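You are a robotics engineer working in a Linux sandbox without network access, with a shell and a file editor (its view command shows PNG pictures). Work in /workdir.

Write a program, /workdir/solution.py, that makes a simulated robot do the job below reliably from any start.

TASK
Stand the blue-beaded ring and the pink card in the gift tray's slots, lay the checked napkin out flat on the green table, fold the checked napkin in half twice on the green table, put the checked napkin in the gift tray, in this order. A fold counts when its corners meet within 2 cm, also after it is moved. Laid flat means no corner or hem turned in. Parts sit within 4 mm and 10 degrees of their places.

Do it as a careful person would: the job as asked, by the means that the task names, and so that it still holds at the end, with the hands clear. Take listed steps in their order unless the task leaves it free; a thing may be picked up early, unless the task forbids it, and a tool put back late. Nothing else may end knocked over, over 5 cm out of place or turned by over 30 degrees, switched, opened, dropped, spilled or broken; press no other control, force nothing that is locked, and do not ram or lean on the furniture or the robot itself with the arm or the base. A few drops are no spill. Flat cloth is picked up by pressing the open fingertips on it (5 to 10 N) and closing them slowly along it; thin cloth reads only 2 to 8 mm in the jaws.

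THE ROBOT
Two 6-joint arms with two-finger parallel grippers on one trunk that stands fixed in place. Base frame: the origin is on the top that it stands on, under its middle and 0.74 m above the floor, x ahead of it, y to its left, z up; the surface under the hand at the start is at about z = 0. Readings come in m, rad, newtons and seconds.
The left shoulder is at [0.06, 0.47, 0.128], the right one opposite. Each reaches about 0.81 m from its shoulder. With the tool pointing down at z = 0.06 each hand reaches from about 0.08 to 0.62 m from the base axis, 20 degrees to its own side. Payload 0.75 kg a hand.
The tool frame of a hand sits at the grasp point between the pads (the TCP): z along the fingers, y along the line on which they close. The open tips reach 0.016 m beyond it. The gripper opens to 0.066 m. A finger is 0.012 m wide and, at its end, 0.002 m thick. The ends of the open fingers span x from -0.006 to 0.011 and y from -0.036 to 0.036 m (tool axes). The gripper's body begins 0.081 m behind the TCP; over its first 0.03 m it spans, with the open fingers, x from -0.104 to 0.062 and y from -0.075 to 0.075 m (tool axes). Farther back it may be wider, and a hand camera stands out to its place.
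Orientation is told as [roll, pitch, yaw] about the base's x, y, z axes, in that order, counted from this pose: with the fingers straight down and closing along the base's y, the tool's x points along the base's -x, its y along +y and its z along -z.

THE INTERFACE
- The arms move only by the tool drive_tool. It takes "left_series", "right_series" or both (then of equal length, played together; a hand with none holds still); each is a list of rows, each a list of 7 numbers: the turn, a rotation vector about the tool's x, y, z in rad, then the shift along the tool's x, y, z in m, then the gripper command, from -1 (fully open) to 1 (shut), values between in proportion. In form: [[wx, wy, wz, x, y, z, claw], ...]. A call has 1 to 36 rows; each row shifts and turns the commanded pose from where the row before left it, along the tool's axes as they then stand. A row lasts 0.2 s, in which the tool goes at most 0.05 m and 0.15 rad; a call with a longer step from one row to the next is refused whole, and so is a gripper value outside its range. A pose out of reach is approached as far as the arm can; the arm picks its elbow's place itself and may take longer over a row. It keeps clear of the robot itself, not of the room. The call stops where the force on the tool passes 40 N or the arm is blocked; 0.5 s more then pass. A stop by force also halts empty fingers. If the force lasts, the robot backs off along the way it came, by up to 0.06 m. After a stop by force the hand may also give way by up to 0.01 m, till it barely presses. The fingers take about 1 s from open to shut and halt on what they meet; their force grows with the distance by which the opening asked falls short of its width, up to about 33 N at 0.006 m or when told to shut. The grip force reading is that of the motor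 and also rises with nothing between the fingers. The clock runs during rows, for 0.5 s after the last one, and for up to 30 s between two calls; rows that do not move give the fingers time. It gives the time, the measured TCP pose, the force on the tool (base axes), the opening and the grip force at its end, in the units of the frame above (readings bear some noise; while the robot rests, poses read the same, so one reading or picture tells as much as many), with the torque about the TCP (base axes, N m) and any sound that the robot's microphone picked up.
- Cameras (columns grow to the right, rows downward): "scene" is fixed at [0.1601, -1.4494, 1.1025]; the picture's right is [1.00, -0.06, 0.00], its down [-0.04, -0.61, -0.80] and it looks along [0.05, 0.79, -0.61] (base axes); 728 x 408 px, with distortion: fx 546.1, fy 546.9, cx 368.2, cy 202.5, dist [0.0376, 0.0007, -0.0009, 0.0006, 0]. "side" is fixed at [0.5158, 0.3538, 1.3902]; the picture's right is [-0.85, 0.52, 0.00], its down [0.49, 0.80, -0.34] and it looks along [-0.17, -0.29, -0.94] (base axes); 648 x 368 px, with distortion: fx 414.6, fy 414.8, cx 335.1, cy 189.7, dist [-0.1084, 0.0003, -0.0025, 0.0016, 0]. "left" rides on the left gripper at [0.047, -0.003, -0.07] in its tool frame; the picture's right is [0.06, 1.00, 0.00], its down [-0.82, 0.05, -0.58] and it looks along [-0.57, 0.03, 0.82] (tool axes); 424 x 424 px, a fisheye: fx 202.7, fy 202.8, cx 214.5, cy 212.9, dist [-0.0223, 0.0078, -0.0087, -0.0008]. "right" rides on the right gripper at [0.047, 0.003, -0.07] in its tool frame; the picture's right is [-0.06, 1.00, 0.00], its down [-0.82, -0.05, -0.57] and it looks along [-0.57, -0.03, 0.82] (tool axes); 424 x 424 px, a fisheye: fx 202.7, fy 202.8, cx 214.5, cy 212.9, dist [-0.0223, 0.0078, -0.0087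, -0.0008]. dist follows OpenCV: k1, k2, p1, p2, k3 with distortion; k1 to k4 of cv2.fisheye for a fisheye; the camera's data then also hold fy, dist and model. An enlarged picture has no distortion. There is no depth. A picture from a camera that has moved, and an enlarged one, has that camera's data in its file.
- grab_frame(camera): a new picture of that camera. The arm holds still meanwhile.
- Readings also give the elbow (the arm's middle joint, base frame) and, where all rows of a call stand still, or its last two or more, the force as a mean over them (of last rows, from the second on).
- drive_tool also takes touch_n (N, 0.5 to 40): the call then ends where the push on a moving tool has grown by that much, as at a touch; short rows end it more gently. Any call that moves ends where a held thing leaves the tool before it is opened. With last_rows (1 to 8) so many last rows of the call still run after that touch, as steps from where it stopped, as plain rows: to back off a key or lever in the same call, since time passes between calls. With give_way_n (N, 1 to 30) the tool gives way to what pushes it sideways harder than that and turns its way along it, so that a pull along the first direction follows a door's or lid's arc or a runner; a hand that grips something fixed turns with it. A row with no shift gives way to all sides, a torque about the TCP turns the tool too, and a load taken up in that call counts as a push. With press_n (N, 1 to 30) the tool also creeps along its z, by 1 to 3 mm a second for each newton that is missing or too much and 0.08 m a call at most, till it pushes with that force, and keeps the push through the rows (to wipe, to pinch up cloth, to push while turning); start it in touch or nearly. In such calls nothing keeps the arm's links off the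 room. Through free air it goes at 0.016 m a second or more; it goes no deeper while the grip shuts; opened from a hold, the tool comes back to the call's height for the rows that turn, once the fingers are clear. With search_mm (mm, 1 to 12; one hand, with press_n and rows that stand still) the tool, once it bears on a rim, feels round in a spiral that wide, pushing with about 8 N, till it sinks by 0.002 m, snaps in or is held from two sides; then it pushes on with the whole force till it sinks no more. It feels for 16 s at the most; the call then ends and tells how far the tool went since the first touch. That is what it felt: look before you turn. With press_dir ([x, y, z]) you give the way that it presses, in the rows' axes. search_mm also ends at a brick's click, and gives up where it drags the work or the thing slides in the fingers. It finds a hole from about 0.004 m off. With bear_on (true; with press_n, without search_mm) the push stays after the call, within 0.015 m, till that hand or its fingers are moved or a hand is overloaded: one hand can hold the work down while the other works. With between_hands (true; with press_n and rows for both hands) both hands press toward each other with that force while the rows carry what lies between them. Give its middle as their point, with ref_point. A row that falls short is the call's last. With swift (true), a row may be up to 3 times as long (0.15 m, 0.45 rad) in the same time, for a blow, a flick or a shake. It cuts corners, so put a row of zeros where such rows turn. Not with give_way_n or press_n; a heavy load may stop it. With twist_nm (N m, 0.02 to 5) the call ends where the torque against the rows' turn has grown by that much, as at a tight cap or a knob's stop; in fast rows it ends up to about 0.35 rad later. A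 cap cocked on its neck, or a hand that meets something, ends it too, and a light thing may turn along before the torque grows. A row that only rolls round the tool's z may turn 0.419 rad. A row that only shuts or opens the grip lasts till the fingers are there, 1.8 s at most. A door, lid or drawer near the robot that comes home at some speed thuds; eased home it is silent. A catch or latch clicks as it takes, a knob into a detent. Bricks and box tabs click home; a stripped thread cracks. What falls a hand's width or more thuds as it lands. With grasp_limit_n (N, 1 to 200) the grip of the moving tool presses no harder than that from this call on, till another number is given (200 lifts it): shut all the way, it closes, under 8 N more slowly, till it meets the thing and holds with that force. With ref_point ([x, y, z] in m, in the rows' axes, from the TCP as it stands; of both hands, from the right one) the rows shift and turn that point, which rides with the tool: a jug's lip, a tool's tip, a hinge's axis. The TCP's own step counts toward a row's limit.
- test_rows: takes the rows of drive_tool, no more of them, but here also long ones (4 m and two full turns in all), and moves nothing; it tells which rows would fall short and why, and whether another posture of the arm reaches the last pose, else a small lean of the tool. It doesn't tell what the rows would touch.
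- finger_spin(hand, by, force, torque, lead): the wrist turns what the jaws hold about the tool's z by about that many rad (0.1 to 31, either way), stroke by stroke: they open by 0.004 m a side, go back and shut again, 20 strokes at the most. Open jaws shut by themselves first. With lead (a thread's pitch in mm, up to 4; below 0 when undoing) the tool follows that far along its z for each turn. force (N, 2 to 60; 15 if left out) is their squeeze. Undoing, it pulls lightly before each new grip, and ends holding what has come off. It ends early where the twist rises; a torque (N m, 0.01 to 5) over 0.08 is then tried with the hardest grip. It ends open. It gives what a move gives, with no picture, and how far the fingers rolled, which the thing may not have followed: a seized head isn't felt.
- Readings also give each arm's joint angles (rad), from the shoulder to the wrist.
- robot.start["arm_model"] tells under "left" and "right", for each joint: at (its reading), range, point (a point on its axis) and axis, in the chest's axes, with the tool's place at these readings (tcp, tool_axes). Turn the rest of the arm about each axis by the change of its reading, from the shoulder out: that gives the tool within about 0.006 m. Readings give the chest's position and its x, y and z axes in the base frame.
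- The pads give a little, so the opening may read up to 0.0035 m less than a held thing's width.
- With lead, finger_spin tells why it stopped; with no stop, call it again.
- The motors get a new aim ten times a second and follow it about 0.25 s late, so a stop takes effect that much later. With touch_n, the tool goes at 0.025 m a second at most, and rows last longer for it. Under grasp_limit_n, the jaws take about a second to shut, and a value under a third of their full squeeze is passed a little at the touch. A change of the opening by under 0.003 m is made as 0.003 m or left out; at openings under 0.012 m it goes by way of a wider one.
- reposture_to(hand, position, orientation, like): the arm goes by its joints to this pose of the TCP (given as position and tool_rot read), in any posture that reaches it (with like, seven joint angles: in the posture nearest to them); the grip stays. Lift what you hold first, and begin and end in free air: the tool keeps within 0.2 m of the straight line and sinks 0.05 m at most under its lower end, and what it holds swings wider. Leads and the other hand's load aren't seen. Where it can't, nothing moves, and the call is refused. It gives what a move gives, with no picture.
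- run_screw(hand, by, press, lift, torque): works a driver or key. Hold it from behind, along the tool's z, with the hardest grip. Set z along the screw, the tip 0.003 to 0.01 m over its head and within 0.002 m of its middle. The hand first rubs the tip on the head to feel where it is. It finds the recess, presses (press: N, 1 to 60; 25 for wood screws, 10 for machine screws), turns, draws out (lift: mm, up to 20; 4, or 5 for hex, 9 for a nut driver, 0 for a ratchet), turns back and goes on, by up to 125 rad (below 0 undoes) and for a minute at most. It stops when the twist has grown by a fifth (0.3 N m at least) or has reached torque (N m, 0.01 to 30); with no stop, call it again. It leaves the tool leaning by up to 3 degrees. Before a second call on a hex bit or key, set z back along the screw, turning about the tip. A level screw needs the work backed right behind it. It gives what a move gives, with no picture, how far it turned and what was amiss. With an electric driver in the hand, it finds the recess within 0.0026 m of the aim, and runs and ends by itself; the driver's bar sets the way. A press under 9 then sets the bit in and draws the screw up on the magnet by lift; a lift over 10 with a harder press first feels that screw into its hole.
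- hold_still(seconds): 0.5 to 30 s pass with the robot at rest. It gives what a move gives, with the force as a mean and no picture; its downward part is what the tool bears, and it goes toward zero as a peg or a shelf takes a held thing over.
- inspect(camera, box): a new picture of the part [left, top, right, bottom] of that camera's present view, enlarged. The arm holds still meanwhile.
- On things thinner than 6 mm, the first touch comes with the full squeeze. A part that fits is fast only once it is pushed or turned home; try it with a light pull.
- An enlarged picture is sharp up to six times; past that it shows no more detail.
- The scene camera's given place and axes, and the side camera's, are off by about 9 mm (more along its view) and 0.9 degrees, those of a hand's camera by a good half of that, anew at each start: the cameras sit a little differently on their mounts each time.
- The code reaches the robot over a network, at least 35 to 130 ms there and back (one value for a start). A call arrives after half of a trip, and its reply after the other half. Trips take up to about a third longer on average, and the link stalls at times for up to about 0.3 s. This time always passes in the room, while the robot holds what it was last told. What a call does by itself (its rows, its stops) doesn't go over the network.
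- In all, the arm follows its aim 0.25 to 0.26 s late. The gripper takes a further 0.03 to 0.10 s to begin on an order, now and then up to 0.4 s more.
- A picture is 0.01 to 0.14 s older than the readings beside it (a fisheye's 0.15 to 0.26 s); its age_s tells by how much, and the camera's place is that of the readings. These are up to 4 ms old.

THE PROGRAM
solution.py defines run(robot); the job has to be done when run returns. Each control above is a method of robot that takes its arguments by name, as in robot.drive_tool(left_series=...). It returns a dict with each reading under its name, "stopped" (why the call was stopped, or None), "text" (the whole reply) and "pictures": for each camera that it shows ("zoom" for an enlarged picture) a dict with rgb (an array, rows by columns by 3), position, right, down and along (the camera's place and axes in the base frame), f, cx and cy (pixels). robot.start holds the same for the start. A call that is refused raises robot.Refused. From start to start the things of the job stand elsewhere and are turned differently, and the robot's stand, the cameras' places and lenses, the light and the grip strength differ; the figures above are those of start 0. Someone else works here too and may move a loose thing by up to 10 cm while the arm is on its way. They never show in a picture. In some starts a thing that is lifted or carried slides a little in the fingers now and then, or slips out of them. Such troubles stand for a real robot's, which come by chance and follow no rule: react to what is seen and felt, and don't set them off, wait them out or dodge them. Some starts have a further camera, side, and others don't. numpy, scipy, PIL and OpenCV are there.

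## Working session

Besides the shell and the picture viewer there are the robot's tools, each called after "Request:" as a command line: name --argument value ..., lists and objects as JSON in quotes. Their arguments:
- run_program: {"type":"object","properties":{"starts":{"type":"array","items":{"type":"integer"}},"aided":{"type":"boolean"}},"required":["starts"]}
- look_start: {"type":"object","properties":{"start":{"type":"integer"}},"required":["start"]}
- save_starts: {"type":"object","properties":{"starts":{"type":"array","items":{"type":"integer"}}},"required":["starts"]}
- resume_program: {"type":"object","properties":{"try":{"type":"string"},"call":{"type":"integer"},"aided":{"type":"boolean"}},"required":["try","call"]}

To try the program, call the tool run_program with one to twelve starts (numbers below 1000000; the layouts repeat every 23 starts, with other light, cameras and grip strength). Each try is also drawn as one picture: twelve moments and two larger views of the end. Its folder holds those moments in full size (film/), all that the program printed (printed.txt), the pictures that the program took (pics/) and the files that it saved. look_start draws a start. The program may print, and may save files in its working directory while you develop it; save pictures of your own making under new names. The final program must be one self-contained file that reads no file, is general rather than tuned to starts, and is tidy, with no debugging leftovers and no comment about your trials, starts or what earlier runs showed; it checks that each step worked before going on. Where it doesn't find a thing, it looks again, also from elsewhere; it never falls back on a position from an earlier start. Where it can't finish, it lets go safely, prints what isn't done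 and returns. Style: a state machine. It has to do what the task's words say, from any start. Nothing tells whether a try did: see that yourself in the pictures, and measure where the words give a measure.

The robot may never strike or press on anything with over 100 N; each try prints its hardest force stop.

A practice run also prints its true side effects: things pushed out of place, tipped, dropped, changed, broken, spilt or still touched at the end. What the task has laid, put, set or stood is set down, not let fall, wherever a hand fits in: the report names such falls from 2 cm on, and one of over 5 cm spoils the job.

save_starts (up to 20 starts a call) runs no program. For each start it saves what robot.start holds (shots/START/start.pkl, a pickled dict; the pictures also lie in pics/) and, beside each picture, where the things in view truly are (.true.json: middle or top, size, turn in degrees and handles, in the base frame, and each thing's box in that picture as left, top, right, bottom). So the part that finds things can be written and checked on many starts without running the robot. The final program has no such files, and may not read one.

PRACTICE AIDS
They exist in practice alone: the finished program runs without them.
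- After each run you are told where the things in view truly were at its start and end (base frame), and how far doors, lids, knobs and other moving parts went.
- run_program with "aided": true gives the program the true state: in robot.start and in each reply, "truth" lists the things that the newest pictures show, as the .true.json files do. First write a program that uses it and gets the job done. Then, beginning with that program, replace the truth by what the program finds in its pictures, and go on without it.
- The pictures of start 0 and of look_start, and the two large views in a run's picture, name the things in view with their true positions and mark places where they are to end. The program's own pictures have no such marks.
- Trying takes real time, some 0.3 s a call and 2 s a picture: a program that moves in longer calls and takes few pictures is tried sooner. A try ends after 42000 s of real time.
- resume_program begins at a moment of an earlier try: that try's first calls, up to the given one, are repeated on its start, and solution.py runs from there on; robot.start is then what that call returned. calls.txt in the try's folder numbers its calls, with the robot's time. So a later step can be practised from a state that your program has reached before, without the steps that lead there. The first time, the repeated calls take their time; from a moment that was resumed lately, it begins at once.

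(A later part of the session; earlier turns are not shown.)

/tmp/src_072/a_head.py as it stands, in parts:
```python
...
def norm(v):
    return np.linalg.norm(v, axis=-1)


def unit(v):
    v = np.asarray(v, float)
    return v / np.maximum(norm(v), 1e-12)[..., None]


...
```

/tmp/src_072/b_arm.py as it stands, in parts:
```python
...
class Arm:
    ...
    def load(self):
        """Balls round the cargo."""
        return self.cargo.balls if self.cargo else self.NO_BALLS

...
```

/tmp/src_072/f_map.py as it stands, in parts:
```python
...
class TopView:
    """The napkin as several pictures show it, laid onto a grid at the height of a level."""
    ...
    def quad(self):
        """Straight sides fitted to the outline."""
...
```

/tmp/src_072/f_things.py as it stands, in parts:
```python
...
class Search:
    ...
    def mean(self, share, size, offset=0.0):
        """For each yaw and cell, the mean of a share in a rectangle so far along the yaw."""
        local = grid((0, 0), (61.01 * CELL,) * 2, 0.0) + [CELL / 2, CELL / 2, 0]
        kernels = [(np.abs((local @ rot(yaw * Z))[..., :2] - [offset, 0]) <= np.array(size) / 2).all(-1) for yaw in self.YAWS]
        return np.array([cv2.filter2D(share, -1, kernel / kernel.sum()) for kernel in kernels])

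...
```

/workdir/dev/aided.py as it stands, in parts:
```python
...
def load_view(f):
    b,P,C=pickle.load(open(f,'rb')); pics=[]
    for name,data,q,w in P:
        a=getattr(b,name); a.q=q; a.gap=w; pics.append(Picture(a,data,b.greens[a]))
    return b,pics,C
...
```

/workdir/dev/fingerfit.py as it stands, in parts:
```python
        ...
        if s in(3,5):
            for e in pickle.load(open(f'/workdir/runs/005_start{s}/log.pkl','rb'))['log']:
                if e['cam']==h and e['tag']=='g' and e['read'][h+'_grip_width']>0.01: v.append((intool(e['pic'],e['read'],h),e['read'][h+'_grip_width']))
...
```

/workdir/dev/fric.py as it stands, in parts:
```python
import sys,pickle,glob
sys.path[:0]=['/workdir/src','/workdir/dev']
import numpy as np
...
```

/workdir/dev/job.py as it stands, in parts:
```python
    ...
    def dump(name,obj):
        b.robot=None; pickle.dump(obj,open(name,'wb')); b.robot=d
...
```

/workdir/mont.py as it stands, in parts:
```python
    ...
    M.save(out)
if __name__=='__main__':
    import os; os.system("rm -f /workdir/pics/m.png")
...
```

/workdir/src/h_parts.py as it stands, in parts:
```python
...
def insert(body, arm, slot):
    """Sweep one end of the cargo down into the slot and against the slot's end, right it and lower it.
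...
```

View /workdir/pics/m.png

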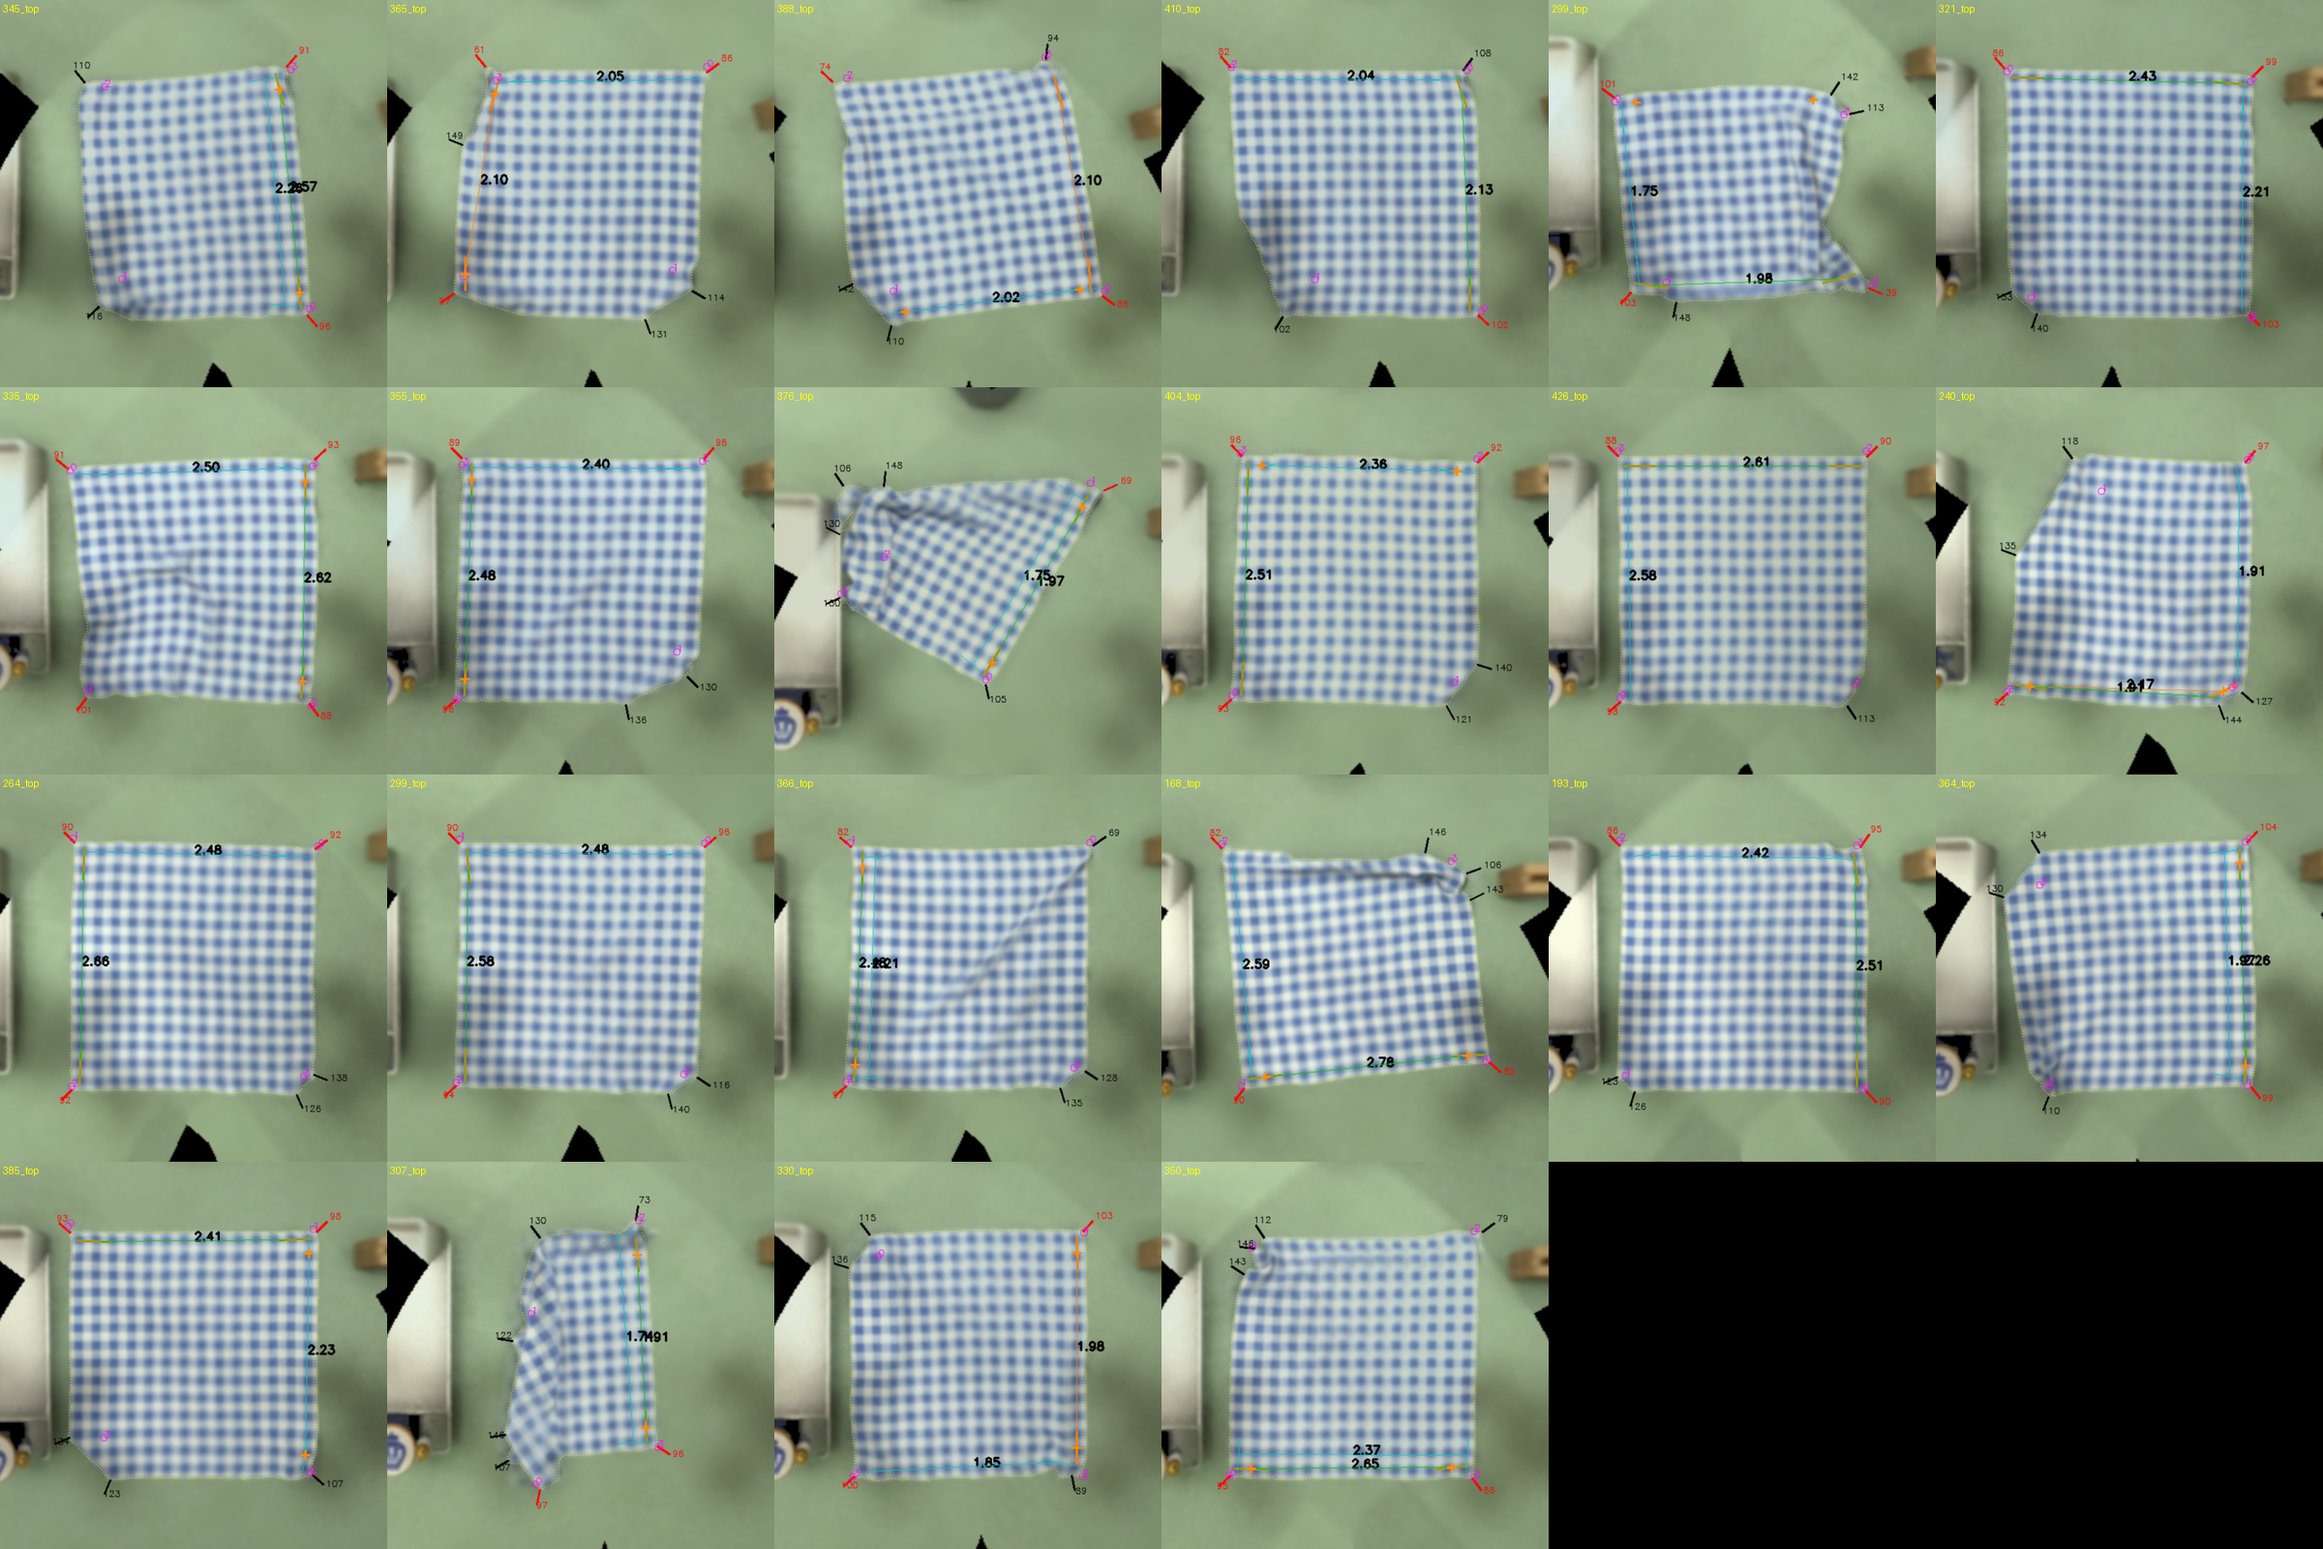

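```bash
cd /workdir; for s in 46 47 49 50 54; do echo "## $s"; grep "NAP\|hang\|laid\|^      [0-9]\|hem\|turn_out" runs/062_start$s/out.txt | awk '/open 0\.(8|9)/{p=1} p' | sed 's/area.*| open/open/; s/  */ /g' | cut -c1-130 | head -${N:-22}; done
```

```text
## 46
 317 laid open 0.80 top 36 2:[208 -88 1] 1:[ 498 -122 1] 0:[519 144 1] 3:[192 129 1]
 322 NAP open 0.82 top 38 cuts [ 7 12 12 15]
 2:[208 -88 1] 1:[ 498 -122 1] 0:[519 143 1] 3:[196 138 1]
 322 hem 2.32L [ 498 -130] [514 111]
 hang 2:[ 261 -161 97] 1:[286 -98 349] 0:[298 119 383] 3:[252 121 90]
 336 laid open 0.83 top 31 2:[ 179 -144 1] 1:[ 444 -105 1] 0:[496 133 0] 3:[160 126 1]
 345 NAP open 0.85 top 21 cuts [ 9 11 21 8]
 2:[ 201 -139 12] 1:[ 469 -116 1] 0:[511 147 2] 3:[178 120 1]
 345 hem 2.40L [488 133] [205 104]
 hang 2:[ 370 -148 63] 3:[ 399 -101 322] 1:[403 140 56] 0:[392 125 324]
 355 laid open 0.85 top 29 3:[ 206 -106 0] 2:[ 458 -162 1] 1:[464 122 1] 0:[184 135 1]
 365 NAP open 0.93 top 21 cuts [ 5 27 39 3]
 3:[ 187 -118 1] 2:[ 461 -163 1] 1:[452 129 1] 0:[168 177 1]
 365 hem 1.96L [ 206 -119] [ 457 -161]
 hang 2:[ 384 -106 329] 1:[ 410 -103 70] 0:[389 178 101] 3:[389 146 314]
 378 laid open 0.84 top 26 2:[ 183 -104 3] 1:[482 -76 1] 0:[467 221 1] 3:[168 136 7]
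 388 NAP open 0.92 top 16 cuts [14 2 42 3]
 2:[ 170 -154 1] 1:[467 -89 1] 0:[467 206 1] 3:[142 123 5]
 388 hem 2.02L [496 -73] [466 170]
 hang 1:[253 -83 375] 2:[ 269 -154 78] 0:[299 115 387] 3:[238 138 99]
 401 laid open 0.89 top 29 2:[ 160 -188 1] 1:[464 -72 6] 0:[506 124 1] 3:[169 143 10]
 410 NAP open 0.93 top 18 cuts [19 16 7 16]
## 47
 312 laid open 0.91 top 25 0:[ 200 -130 0] 1:[ 504 -130 18] 2:[528 184 1] 3:[212 155 13]
 321 NAP open 0.99 top 18 cuts [ 3 25 8 7]
 0:[ 184 -161 1] 1:[ 499 -127 18] 2:[529 179 1] 3:[198 179 13]
321 t575 == turn_out_corner
 335 NAP open 0.92 top 21 cuts [11 3 2 6]
 0:[ 209 -171 1] 1:[ 518 -147 21] 2:[538 164 1] 3:[203 166 13]
 335 hem 2.50L [503 153] [225 157]
 hang 3:[ 413 -127 330] 0:[ 453 -180 65] 1:[443 137 51] 2:[402 121 326]
 346 laid open 0.89 top 28 3:[ 207 -134 1] 0:[ 518 -189 1] 1:[459 126 1] 2:[193 142 1]
 355 NAP open 0.94 top 17 cuts [ 3 7 34 7]
 3:[ 184 -164 13] 0:[ 514 -174 1] 1:[445 135 1] 2:[179 171 1]
 355 hem 2.28L [ 205 -152] [ 484 -161]
 hang 0:[ 407 -118 320] 1:[ 424 -134 66] 3:[412 127 328] 2:[396 181 79]
 367 laid open 0.92 top 30 0:[ 193 -137 10] 1:[ 531 -149 19] 2:[522 187 1] 3:[216 137 1]
 377 NAP open 0.97 top 19 cuts [5 7 7 1]
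 0:[ 175 -160 2] 1:[ 512 -159 19] 2:[515 175 1] 3:[186 178 10]
 hang 0:[ 372 -163 51] 1:[ 397 -164 56] 2:[374 172 52] 3:[366 170 58]
 388 laid open 0.48 top 21 pairs 3 20 [ 388 -163 21] [ 386 -165 1] [395 173 1] [393 171 1] 0:[ 386 -165 1] 1:[ 388 -163 21] 2:[395
 396 NAP open 0.50 top 21 pairs 2 20 [ 359 -176 21] [ 358 -179 1] [395 158 1] [393 157 1] cuts [9 9 7 1]
 407 NAP open 0.49 top 21 pairs 2 20 [497 82 21] [500 80 1] [164 86 1] [166 86 1] cuts [1 4 8 9]
 hang 3:[367 5 10] 0:[375 1 13] 1:[377 64 67] 2:[358 63 46]
 428 laid open 0.26 top 32 pairs 16 36 [428 0 5] [397 -17 1] [380 67 19] [382 70 3] 3:[397 -17 1] 0:[428 0 5] 2:[382 70 3] 1:[380 
## 49
 195 laid open 0.84 top 38 0:[ 165 -150 1] 1:[ 499 -111 6] 2:[485 91 1] 3:[183 173 1]
 205 NAP open 0.89 top 27 cuts [ 8 11 30 0]
 0:[ 178 -141 1] 1:[ 513 -108 1] 2:[516 128 1] 3:[199 192 5]
 205 hem 2.41L [ 196 -111] [216 159]
 hang 0:[ 395 -122 324] 1:[ 429 -152 64] 3:[401 124 323] 2:[391 148 65]
 217 laid open 0.91 top 27 0:[ 185 -136 1] 1:[ 521 -148 11] 2:[511 190 1] 3:[186 134 3]
 227 NAP open 0.99 top 10 cuts [4 1 5 4]
 0:[ 172 -180 2] 1:[ 515 -156 6] 2:[506 177 1] 3:[162 159 7]
 hang 0:[ 358 -170 50] 1:[ 376 -167 52] 2:[361 167 49] 3:[357 160 51]
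 238 laid open 0.50 top 21 pairs 9 14 [ 387 -165 11] [ 379 -171 1] [385 175 1] [377 170 1] 0:[ 379 -171 1] 1:[ 387 -165 11] 2:[385
 246 NAP open 0.52 top 17 pairs 9 12 [ 385 -165 9] [ 379 -171 1] [385 174 1] [377 169 1] cuts [3 1 7 4]
 257 NAP open 0.50 top 17 pairs 8 12 [493 82 9] [499 76 1] [162 96 1] [166 89 1] cuts [2 1 5 2]
 hang 2:[344 74 48] 3:[351 63 48] 0:[363 78 49] 1:[372 94 72]
 279 laid open 0.26 top 29 worst 36 [378 99 9] [396 68 4] [397 86 1] [387 80 1] 2:[387 80 1] 3:[396 68 4] 0:[397 86 1] 1:[378 99 9
 287 NAP open 0.28 top 21 worst 57 [352 109 4] [393 70 4] [392 83 1] [383 82 1] cuts [ 2 5 9 34]
 287 hem 1.54 [364 -76] [367 71]
 hang 2:[287 -99 278] 3:[303 -98 302] 0:[295 92 382] 1:[270 116 400]
 300 laid open 0.24 top 47 pairs 35 40 [392 -78 1] [429 -62 1] [480 117 27] [502 93 15] 2:[392 -78 1] 3:[429 -62 1] 0:[502 93 15] 
 305 NAP open 0.26 top 30 pairs 41 47 [391 -76 1] [429 -61 1] [489 117 12] [522 85 1] cuts [ 6 15 31 30]
 305 hem 0.71 [519 -60] [501 67]
 hang 3:[309 -83 327] 2:[310 -88 305] 0:[291 75 376] 1:[266 110 414]
 317 laid open 0.20 top 44 2:[431 -78 1] 3:[471 -63 0] 0:[499 76 5] 1:[468 109 38]
## 50
 235 laid open 0.87 top 33 1:[229 -69 2] 2:[ 509 -204 1] 3:[503 111 1] 0:[185 105 1]
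 240 NAP open 0.90 top 18 cuts [30 16 25 9]
 1:[229 -72 1] 2:[ 509 -204 1] 3:[503 111 1] 0:[185 133 1]
 240 hem 2.17L [ 502 -172] [508 98]
 hang 1:[ 288 -146 98] 2:[ 303 -124 382] 3:[298 111 390] 0:[298 157 98]
 253 laid open 0.91 top 27 1:[ 160 -161 1] 2:[ 504 -133 1] 3:[506 121 2] 0:[183 184 1]
 264 NAP open 0.99 top 10 cuts [ 5 3 17 3]
 1:[ 169 -169 1] 2:[ 516 -171 1] 3:[501 152 1] 0:[180 173 2]
264 t462 == turn_out_corner
 278 NAP open 0.92 top 15 cuts [5 9 6 8]
 1:[ 178 -162 1] 2:[ 525 -154 1] 3:[499 145 1] 0:[201 182 1]
 278 hem 2.55L [ 196 -132] [211 149]
 hang 1:[ 406 -128 325] 2:[ 447 -182 82] 3:[421 131 81] 0:[400 119 321]
 289 laid open 0.90 top 26 1:[ 197 -133 1] 2:[ 509 -187 1] 3:[509 137 1] 0:[191 136 1]
 299 NAP open 0.99 top 13 cuts [ 2 2 19 4]
 1:[ 172 -170 1] 2:[ 512 -176 1] 3:[500 143 1] 0:[178 172 1]
299 t519 == turn_out_corner
 313 NAP open 0.92 top 15 cuts [6 5 9 3]
 1:[ 175 -158 1] 2:[ 521 -161 1] 3:[502 140 1] 0:[204 184 1]
 313 hem 2.34L [ 211 -147] [ 495 -151]
 hang 2:[ 397 -122 327] 3:[ 411 -136 81] 1:[411 129 330] 0:[410 175 70]
 324 laid open 0.91 top 27 2:[ 188 -133 0] 3:[ 510 -134 1] 0:[516 189 1] 1:[201 139 1]
## 54
 163 laid open 0.84 top 37 2:[ 184 -166 11] 1:[ 495 -134 1] 0:[462 207 1] 3:[192 155 1]
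 168 NAP open 0.88 top 32 cuts [13 1 6 3]
 2:[ 158 -161 1] 1:[ 495 -134 1] 0:[462 207 1] 3:[182 158 1]
 168 hem 2.78L [ 484 -101] [454 181]
 hang 2:[ 263 -180 98] 1:[ 292 -112 376] 0:[302 111 395] 3:[286 135 96]
 180 laid open 0.91 top 27 2:[ 167 -175 1] 1:[ 491 -125 1] 0:[507 118 15] 3:[178 160 3]
 193 NAP open 0.98 top 10 cuts [ 3 14 2 11]
 2:[ 176 -170 1] 1:[ 503 -162 1] 0:[524 168 1] 3:[182 160 4]
193 t329 == turn_out_corner
 208 NAP open 0.92 top 18 cuts [ 6 3 3 13]
 2:[ 198 -181 1] 1:[ 497 -163 1] 0:[535 151 1] 3:[193 157 4]
 208 hem 2.47L [ 214 -149] [210 134]
 hang 2:[ 405 -124 320] 1:[ 424 -166 78] 0:[431 157 54] 3:[398 116 323]
 219 laid open 0.92 top 21 2:[ 189 -138 8] 1:[ 516 -177 1] 0:[532 164 1] 3:[193 139 1]
 229 NAP open 0.99 top 10 cuts [6 8 2 5]
 2:[ 165 -163 1] 1:[ 501 -177 1] 0:[528 159 1] 3:[184 179 4]
 hang 2:[ 371 -174 52] 1:[ 375 -166 66] 0:[382 166 44] 3:[375 164 46]
 240 laid open 0.48 top 22 pairs 6 9 [ 379 -169 2] [ 381 -175 1] [393 169 1] [384 171 1] 1:[ 379 -169 2] 2:[ 381 -175 1] 0:[393 16
 248 NAP open 0.50 top 14 pairs 6 8 [ 379 -169 2] [ 382 -174 1] [392 170 1] [384 171 1] cuts [ 2 2 10 4]
 260 NAP open 0.50 top 13 pairs 5 8 [492 72 2] [496 75 1] [157 93 1] [156 85 1] cuts [1 2 8 4]
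 hang 3:[333 -32 1] 2:[370 -7 19] 1:[355 46 70] 0:[337 71 46]
 283 laid open 0.27 top 34 3:[378 -45 1] 2:[432 -23 1] 0:[384 80 5] 1:[384 55 1]
```

```bash
cd /workdir; cat > dev/gates.py <<'E'
"""dev: outline features against the truth, for halves and quarters"""
import sys,glob,re; sys.path.insert(0,'/workdir/dev')
from aided import *
from multiprocessing import Pool
def one(f):
    try:
        b,P,C=pickle.load(open(f,'rb'))
        if C is None: return
        D=np.sort(norm(C[:,None]-C),1)
        kind=2 if D.max()<0.14 and np.median(D[:,1])<0.05 else 1 if D[:,1].max()<0.06 and D[:,2].min()>0.28 else None
        if kind is None: return
        b,pics,C=load_view(f); t=TopView(pics,b.room)
        return f,kind,C,t.quad(),t.outline
    except Exception as e: return
if __name__=='__main__':
    cache='/tmp/gates.pkl'; R=pickle.load(open(cache,'rb')) if os.path.exists(cache) else {}
    fs=[f for f in sorted(glob.glob('/workdir/runs/0[5-9]*/v/*_top.pkl')+glob.glob('/workdir/runs/1*/v/*_top.pkl')) if f not in R]
    with Pool(2) as p: R.update(zip(fs,p.map(one,fs)))
    pickle.dump(R,open(cache,'wb')); m=lambda v:' '.join('%4.0f'%(1e3*x) for x in np.ravel(v))
    for K in(1,2):
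      for r in R.values():
        if not r or r[1]!=K or r[0]<'/workdir/runs/'+(sys.argv[1:] or ['0'])[0]: continue
        f,kind,C,q,o=r; c=q.corners; name=re.sub(r'.*runs/(\d+)_start(\d+)/v/(\d+).*',r'\1/\2/\3',f)
        if q.strays>0.012: continue
        if kind==1:
            mid=(c+np.roll(c,-1,0))/2; k=norm(mid-C.mean(0)).argmin(); c=np.roll(c,-k,0); s=np.roll(q.sides,-k); cu=np.roll(q.cuts,-k)
            u=unit(c[1]-c[0]); v=np.cross(u,Z); T=[]
            for e in c[:2]:
                p=C[np.argsort(norm(C-e))[:2]]; p=p[np.argsort(p[:,2])]; dd=p[1]-p[0]; T+=[dd@u,dd@v,norm(dd)]
            print('%-11s open %s spine %s ends %s shear %s dev %s cuts %s | true'%(name,m(s[0]),m(s[2]),m(s[[3,1]]),m([(c[0]-c[3])@u,(c[1]-c[2])@u]),m(q.strays),m(cu[:2])),m(T[:3]),'|',m(T[3:]))
        else:
            k=norm(c-np.median(C,0)).argmin(); c=np.roll(c,-k,0); s=np.roll(q.sides,-k); cu=np.roll(q.cuts,-k); u=unit(c[1]-c[0]); v=np.cross(Z,u)
            print('%-11s sides %s dev %s cuts %s | worst %s'%(name,m(s),m(q.strays),m(cu),m(norm(C[:,None]-C).max())),'|'.join(m([(p-c[0])@u,(p-c[0])@v]) for p in C[np.argsort(C[:,2])]))
E
time python dev/gates.py
```

```text
058/6/127   open  346 spine  345 ends  170  172 shear   -6   -5 dev    3 cuts    5    8 | true    1    7    7 |   -7   -0    8
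059/6/127   open  346 spine  345 ends  170  172 shear   -6   -5 dev    3 cuts    6    7 | true    1    7    7 |   -7   -0    8
059/6/139   open  342 spine  346 ends  166  169 shear    1   -3 dev    4 cuts    3    6 | true    0    6    6 |   -6   -1    7
060/6/127   open  346 spine  346 ends  171  172 shear   -6   -6 dev    3 cuts    6    7 | true    1    7    7 |   -7   -0    8
061/6/127   open  346 spine  346 ends  171  172 shear   -6   -6 dev    3 cuts    6    7 | true    1    7    7 |   -7   -0    8
062/47/396  open  343 spine  350 ends  173  173 shear    7   -1 dev    3 cuts    9    7 | true    3    1   20 |   -1   -2    2
062/47/407  open  339 spine  349 ends  164  170 shear    8   -2 dev    4 cuts    8    9 | true    3    2   20 |   -2    0    2
062/49/246  open  343 spine  345 ends  173  173 shear   -1   -3 dev    3 cuts    7    4 | true    6    6   12 |   -5   -8    9
062/49/257  open  338 spine  348 ends  167  166 shear    1   -9 dev    3 cuts    5    2 | true    6    6   12 |    4    7    8
062/53/249  open  346 spine  341 ends  174  176 shear   -3    2 dev    4 cuts    4    8 | true    3  -11   12 |   -5    1   12
062/53/260  open  349 spine  349 ends  165  168 shear   -2   -3 dev    3 cuts    4    4 | true    3  -11   11 |   -6    1   12
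062/53/391  open  342 spine  343 ends  168  178 shear   -3   -4 dev    6 cuts    4    4 | true   -4  -22   22 |    2    6    7
062/53/403  open  343 spine  352 ends  159  169 shear    3   -5 dev    5 cuts    2    3 | true   -4  -22   22 |    2    6    7
062/54/248  open  348 spine  346 ends  173  176 shear   -1    2 dev    2 cuts   10    4 | true    5   -3    6 |    1   -8    8
062/54/260  open  343 spine  343 ends  170  175 shear    4    5 dev    3 cuts    8    4 | true    4   -3    5 |    1   -8    8
062/55/274  open  340 spine  346 ends  173  174 shear    1   -5 dev    4 cuts    7    6 | true    3    6    7 |   -5   -6    8
062/55/285  open  342 spine  347 ends  165  165 shear    0   -4 dev    4 cuts    7    4 | true    3    6    7 |   -6   -6    8
062/55/425  open  363 spine  343 ends  176  163 shear  -19    2 dev    7 cuts   12   13 | true   28    3   31 |   18   -8   20
062/55/467  open  359 spine  346 ends  173  170 shear   -6    8 dev    3 cuts    8   20 | true   20    8   24 |  -23   19   30
062/55/478  open  359 spine  347 ends  171  172 shear   -4    7 dev    3 cuts    8   19 | true   20    8   24 |  -23   18   30
062/56/249  open  344 spine  342 ends  174  174 shear   -2    1 dev    2 cuts    6    6 | true    6   -6    8 |    3   -3    4
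062/56/260  open  343 spine  344 ends  165  172 shear   -2   -3 dev    2 cuts    7    5 | true    6   -6    8 |    3   -3    4
062/56/381  open  346 spine  345 ends  172  175 shear   -1   -0 dev    3 cuts   10    4 | true   -7   -7   10 |   -3    7   11
062/56/392  open  344 spine  347 ends  163  175 shear   -1   -4 dev    3 cuts    8    4 | true    7    7   10 |   -1    5    9
062/57/307  open  345 spine  342 ends  174  172 shear    2    4 dev    4 cuts    4    8 | true   -2    9   10 |   -8    2   13
062/57/318  open  342 spine  346 ends  171  173 shear    4   -0 dev    3 cuts    4    5 | true   -3   10   10 |   -5   -4   12
062/57/444  open  346 spine  339 ends  173  174 shear   -5    2 dev    4 cuts   10    5 | true  -25    7   26 |    1    3    6
062/57/455  open  341 spine  345 ends  163  167 shear   -0   -4 dev    4 cuts    7    5 | true  -25    7   26 |    3    2    7
065/6/127   open  346 spine  345 ends  170  173 shear   -6   -5 dev    3 cuts    5    8 | true    1    7    7 |   -7   -0    8
065/6/139   open  339 spine  342 ends  174  168 shear   -4   -6 dev    5 cuts    5    7 | true   -0    6    6 |   -7   -2    8
059/6/168   sides  177  167  176  169 dev    2 cuts    5   11   10    2 | worst   23   25    5|   8    7|   2    2|   4    1
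059/6/179   sides  176  180  164  174 dev    3 cuts    5   10   11    5 | worst   22   28    6|  12    7|   7    3|   9    2
059/6/201   sides  181  167  145  174 dev    4 cuts    9    9    2    6 | worst   16   20   -4|   4   -0|   4   -1|  17   -7
062/46/253  sides  124  208  183  101 dev   11 cuts    3   25   45    5 | worst  130   70  131|  -8  113| -23   41|  -3   38
062/49/287  sides  190  172  178  210 dev    4 cuts   34    2    5    9 | worst   57   14   32|  23   32|  49   -1|  16   45
062/55/315  sides  197  170  181  202 dev    3 cuts   34    5    8   10 | worst   56    9   54|  14   42|  35    4|  32   31
062/55/332  sides  203  160  177  204 dev    3 cuts   38    5    7   10 | worst   58   15   56|  17   44|  40    4|  48   37
062/55/507  sides  187  161  181  202 dev    3 cuts   25    7    5   15 | worst   47   12   33|  17   31|   5   26|  43   -1
062/57/484  sides  201  168  174  187 dev    8 cuts   30    1    4    5 | worst   63    6   31|  27    9|  65   13|   3   27
066/6/174   sides  173  178  176  171 dev    2 cuts    1    7    3    9 | worst  130   -1    2|  10   38|  72  105|  -1   -3
073/6/165   sides  171  179  161  171 dev    5 cuts   12    3    3    5 | worst  135   14    2|   9    6|  12   -3|  95  104
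073/6/177   sides  177  173  166  169 dev    5 cuts   16    5    5    2 | worst  140   21    3|  15    7|  20   -2| 109  104
074/6/167   sides  168  177  175  175 dev    2 cuts    4    2    3   12 | worst   11   10    5|   3    2|   7    0|   2   -3
075/6/166   sides  169  179  168  170 dev    2 cuts    2    4    4    2 | worst   17    0   -3|   2    4|   2    7|   1   13
076/6/179   sides  174  174  180  174 dev    2 cuts    6    7    4   13 | worst   11   15    5|   8    2|  12   -0|   6   -2
076/6/191   sides  166  175  175  173 dev    2 cuts    6    3    3   10 | worst   11   15    7|   8    4|  12    2|   6    0
076/6/211   sides  165  165  162  167 dev    3 cuts    7    2    4    1 | worst   12   -2   -0|  -3   -4|   3   -3|   8   -6
real	0m35.070s
user	0m58.079s
sys	0m2.257s
```

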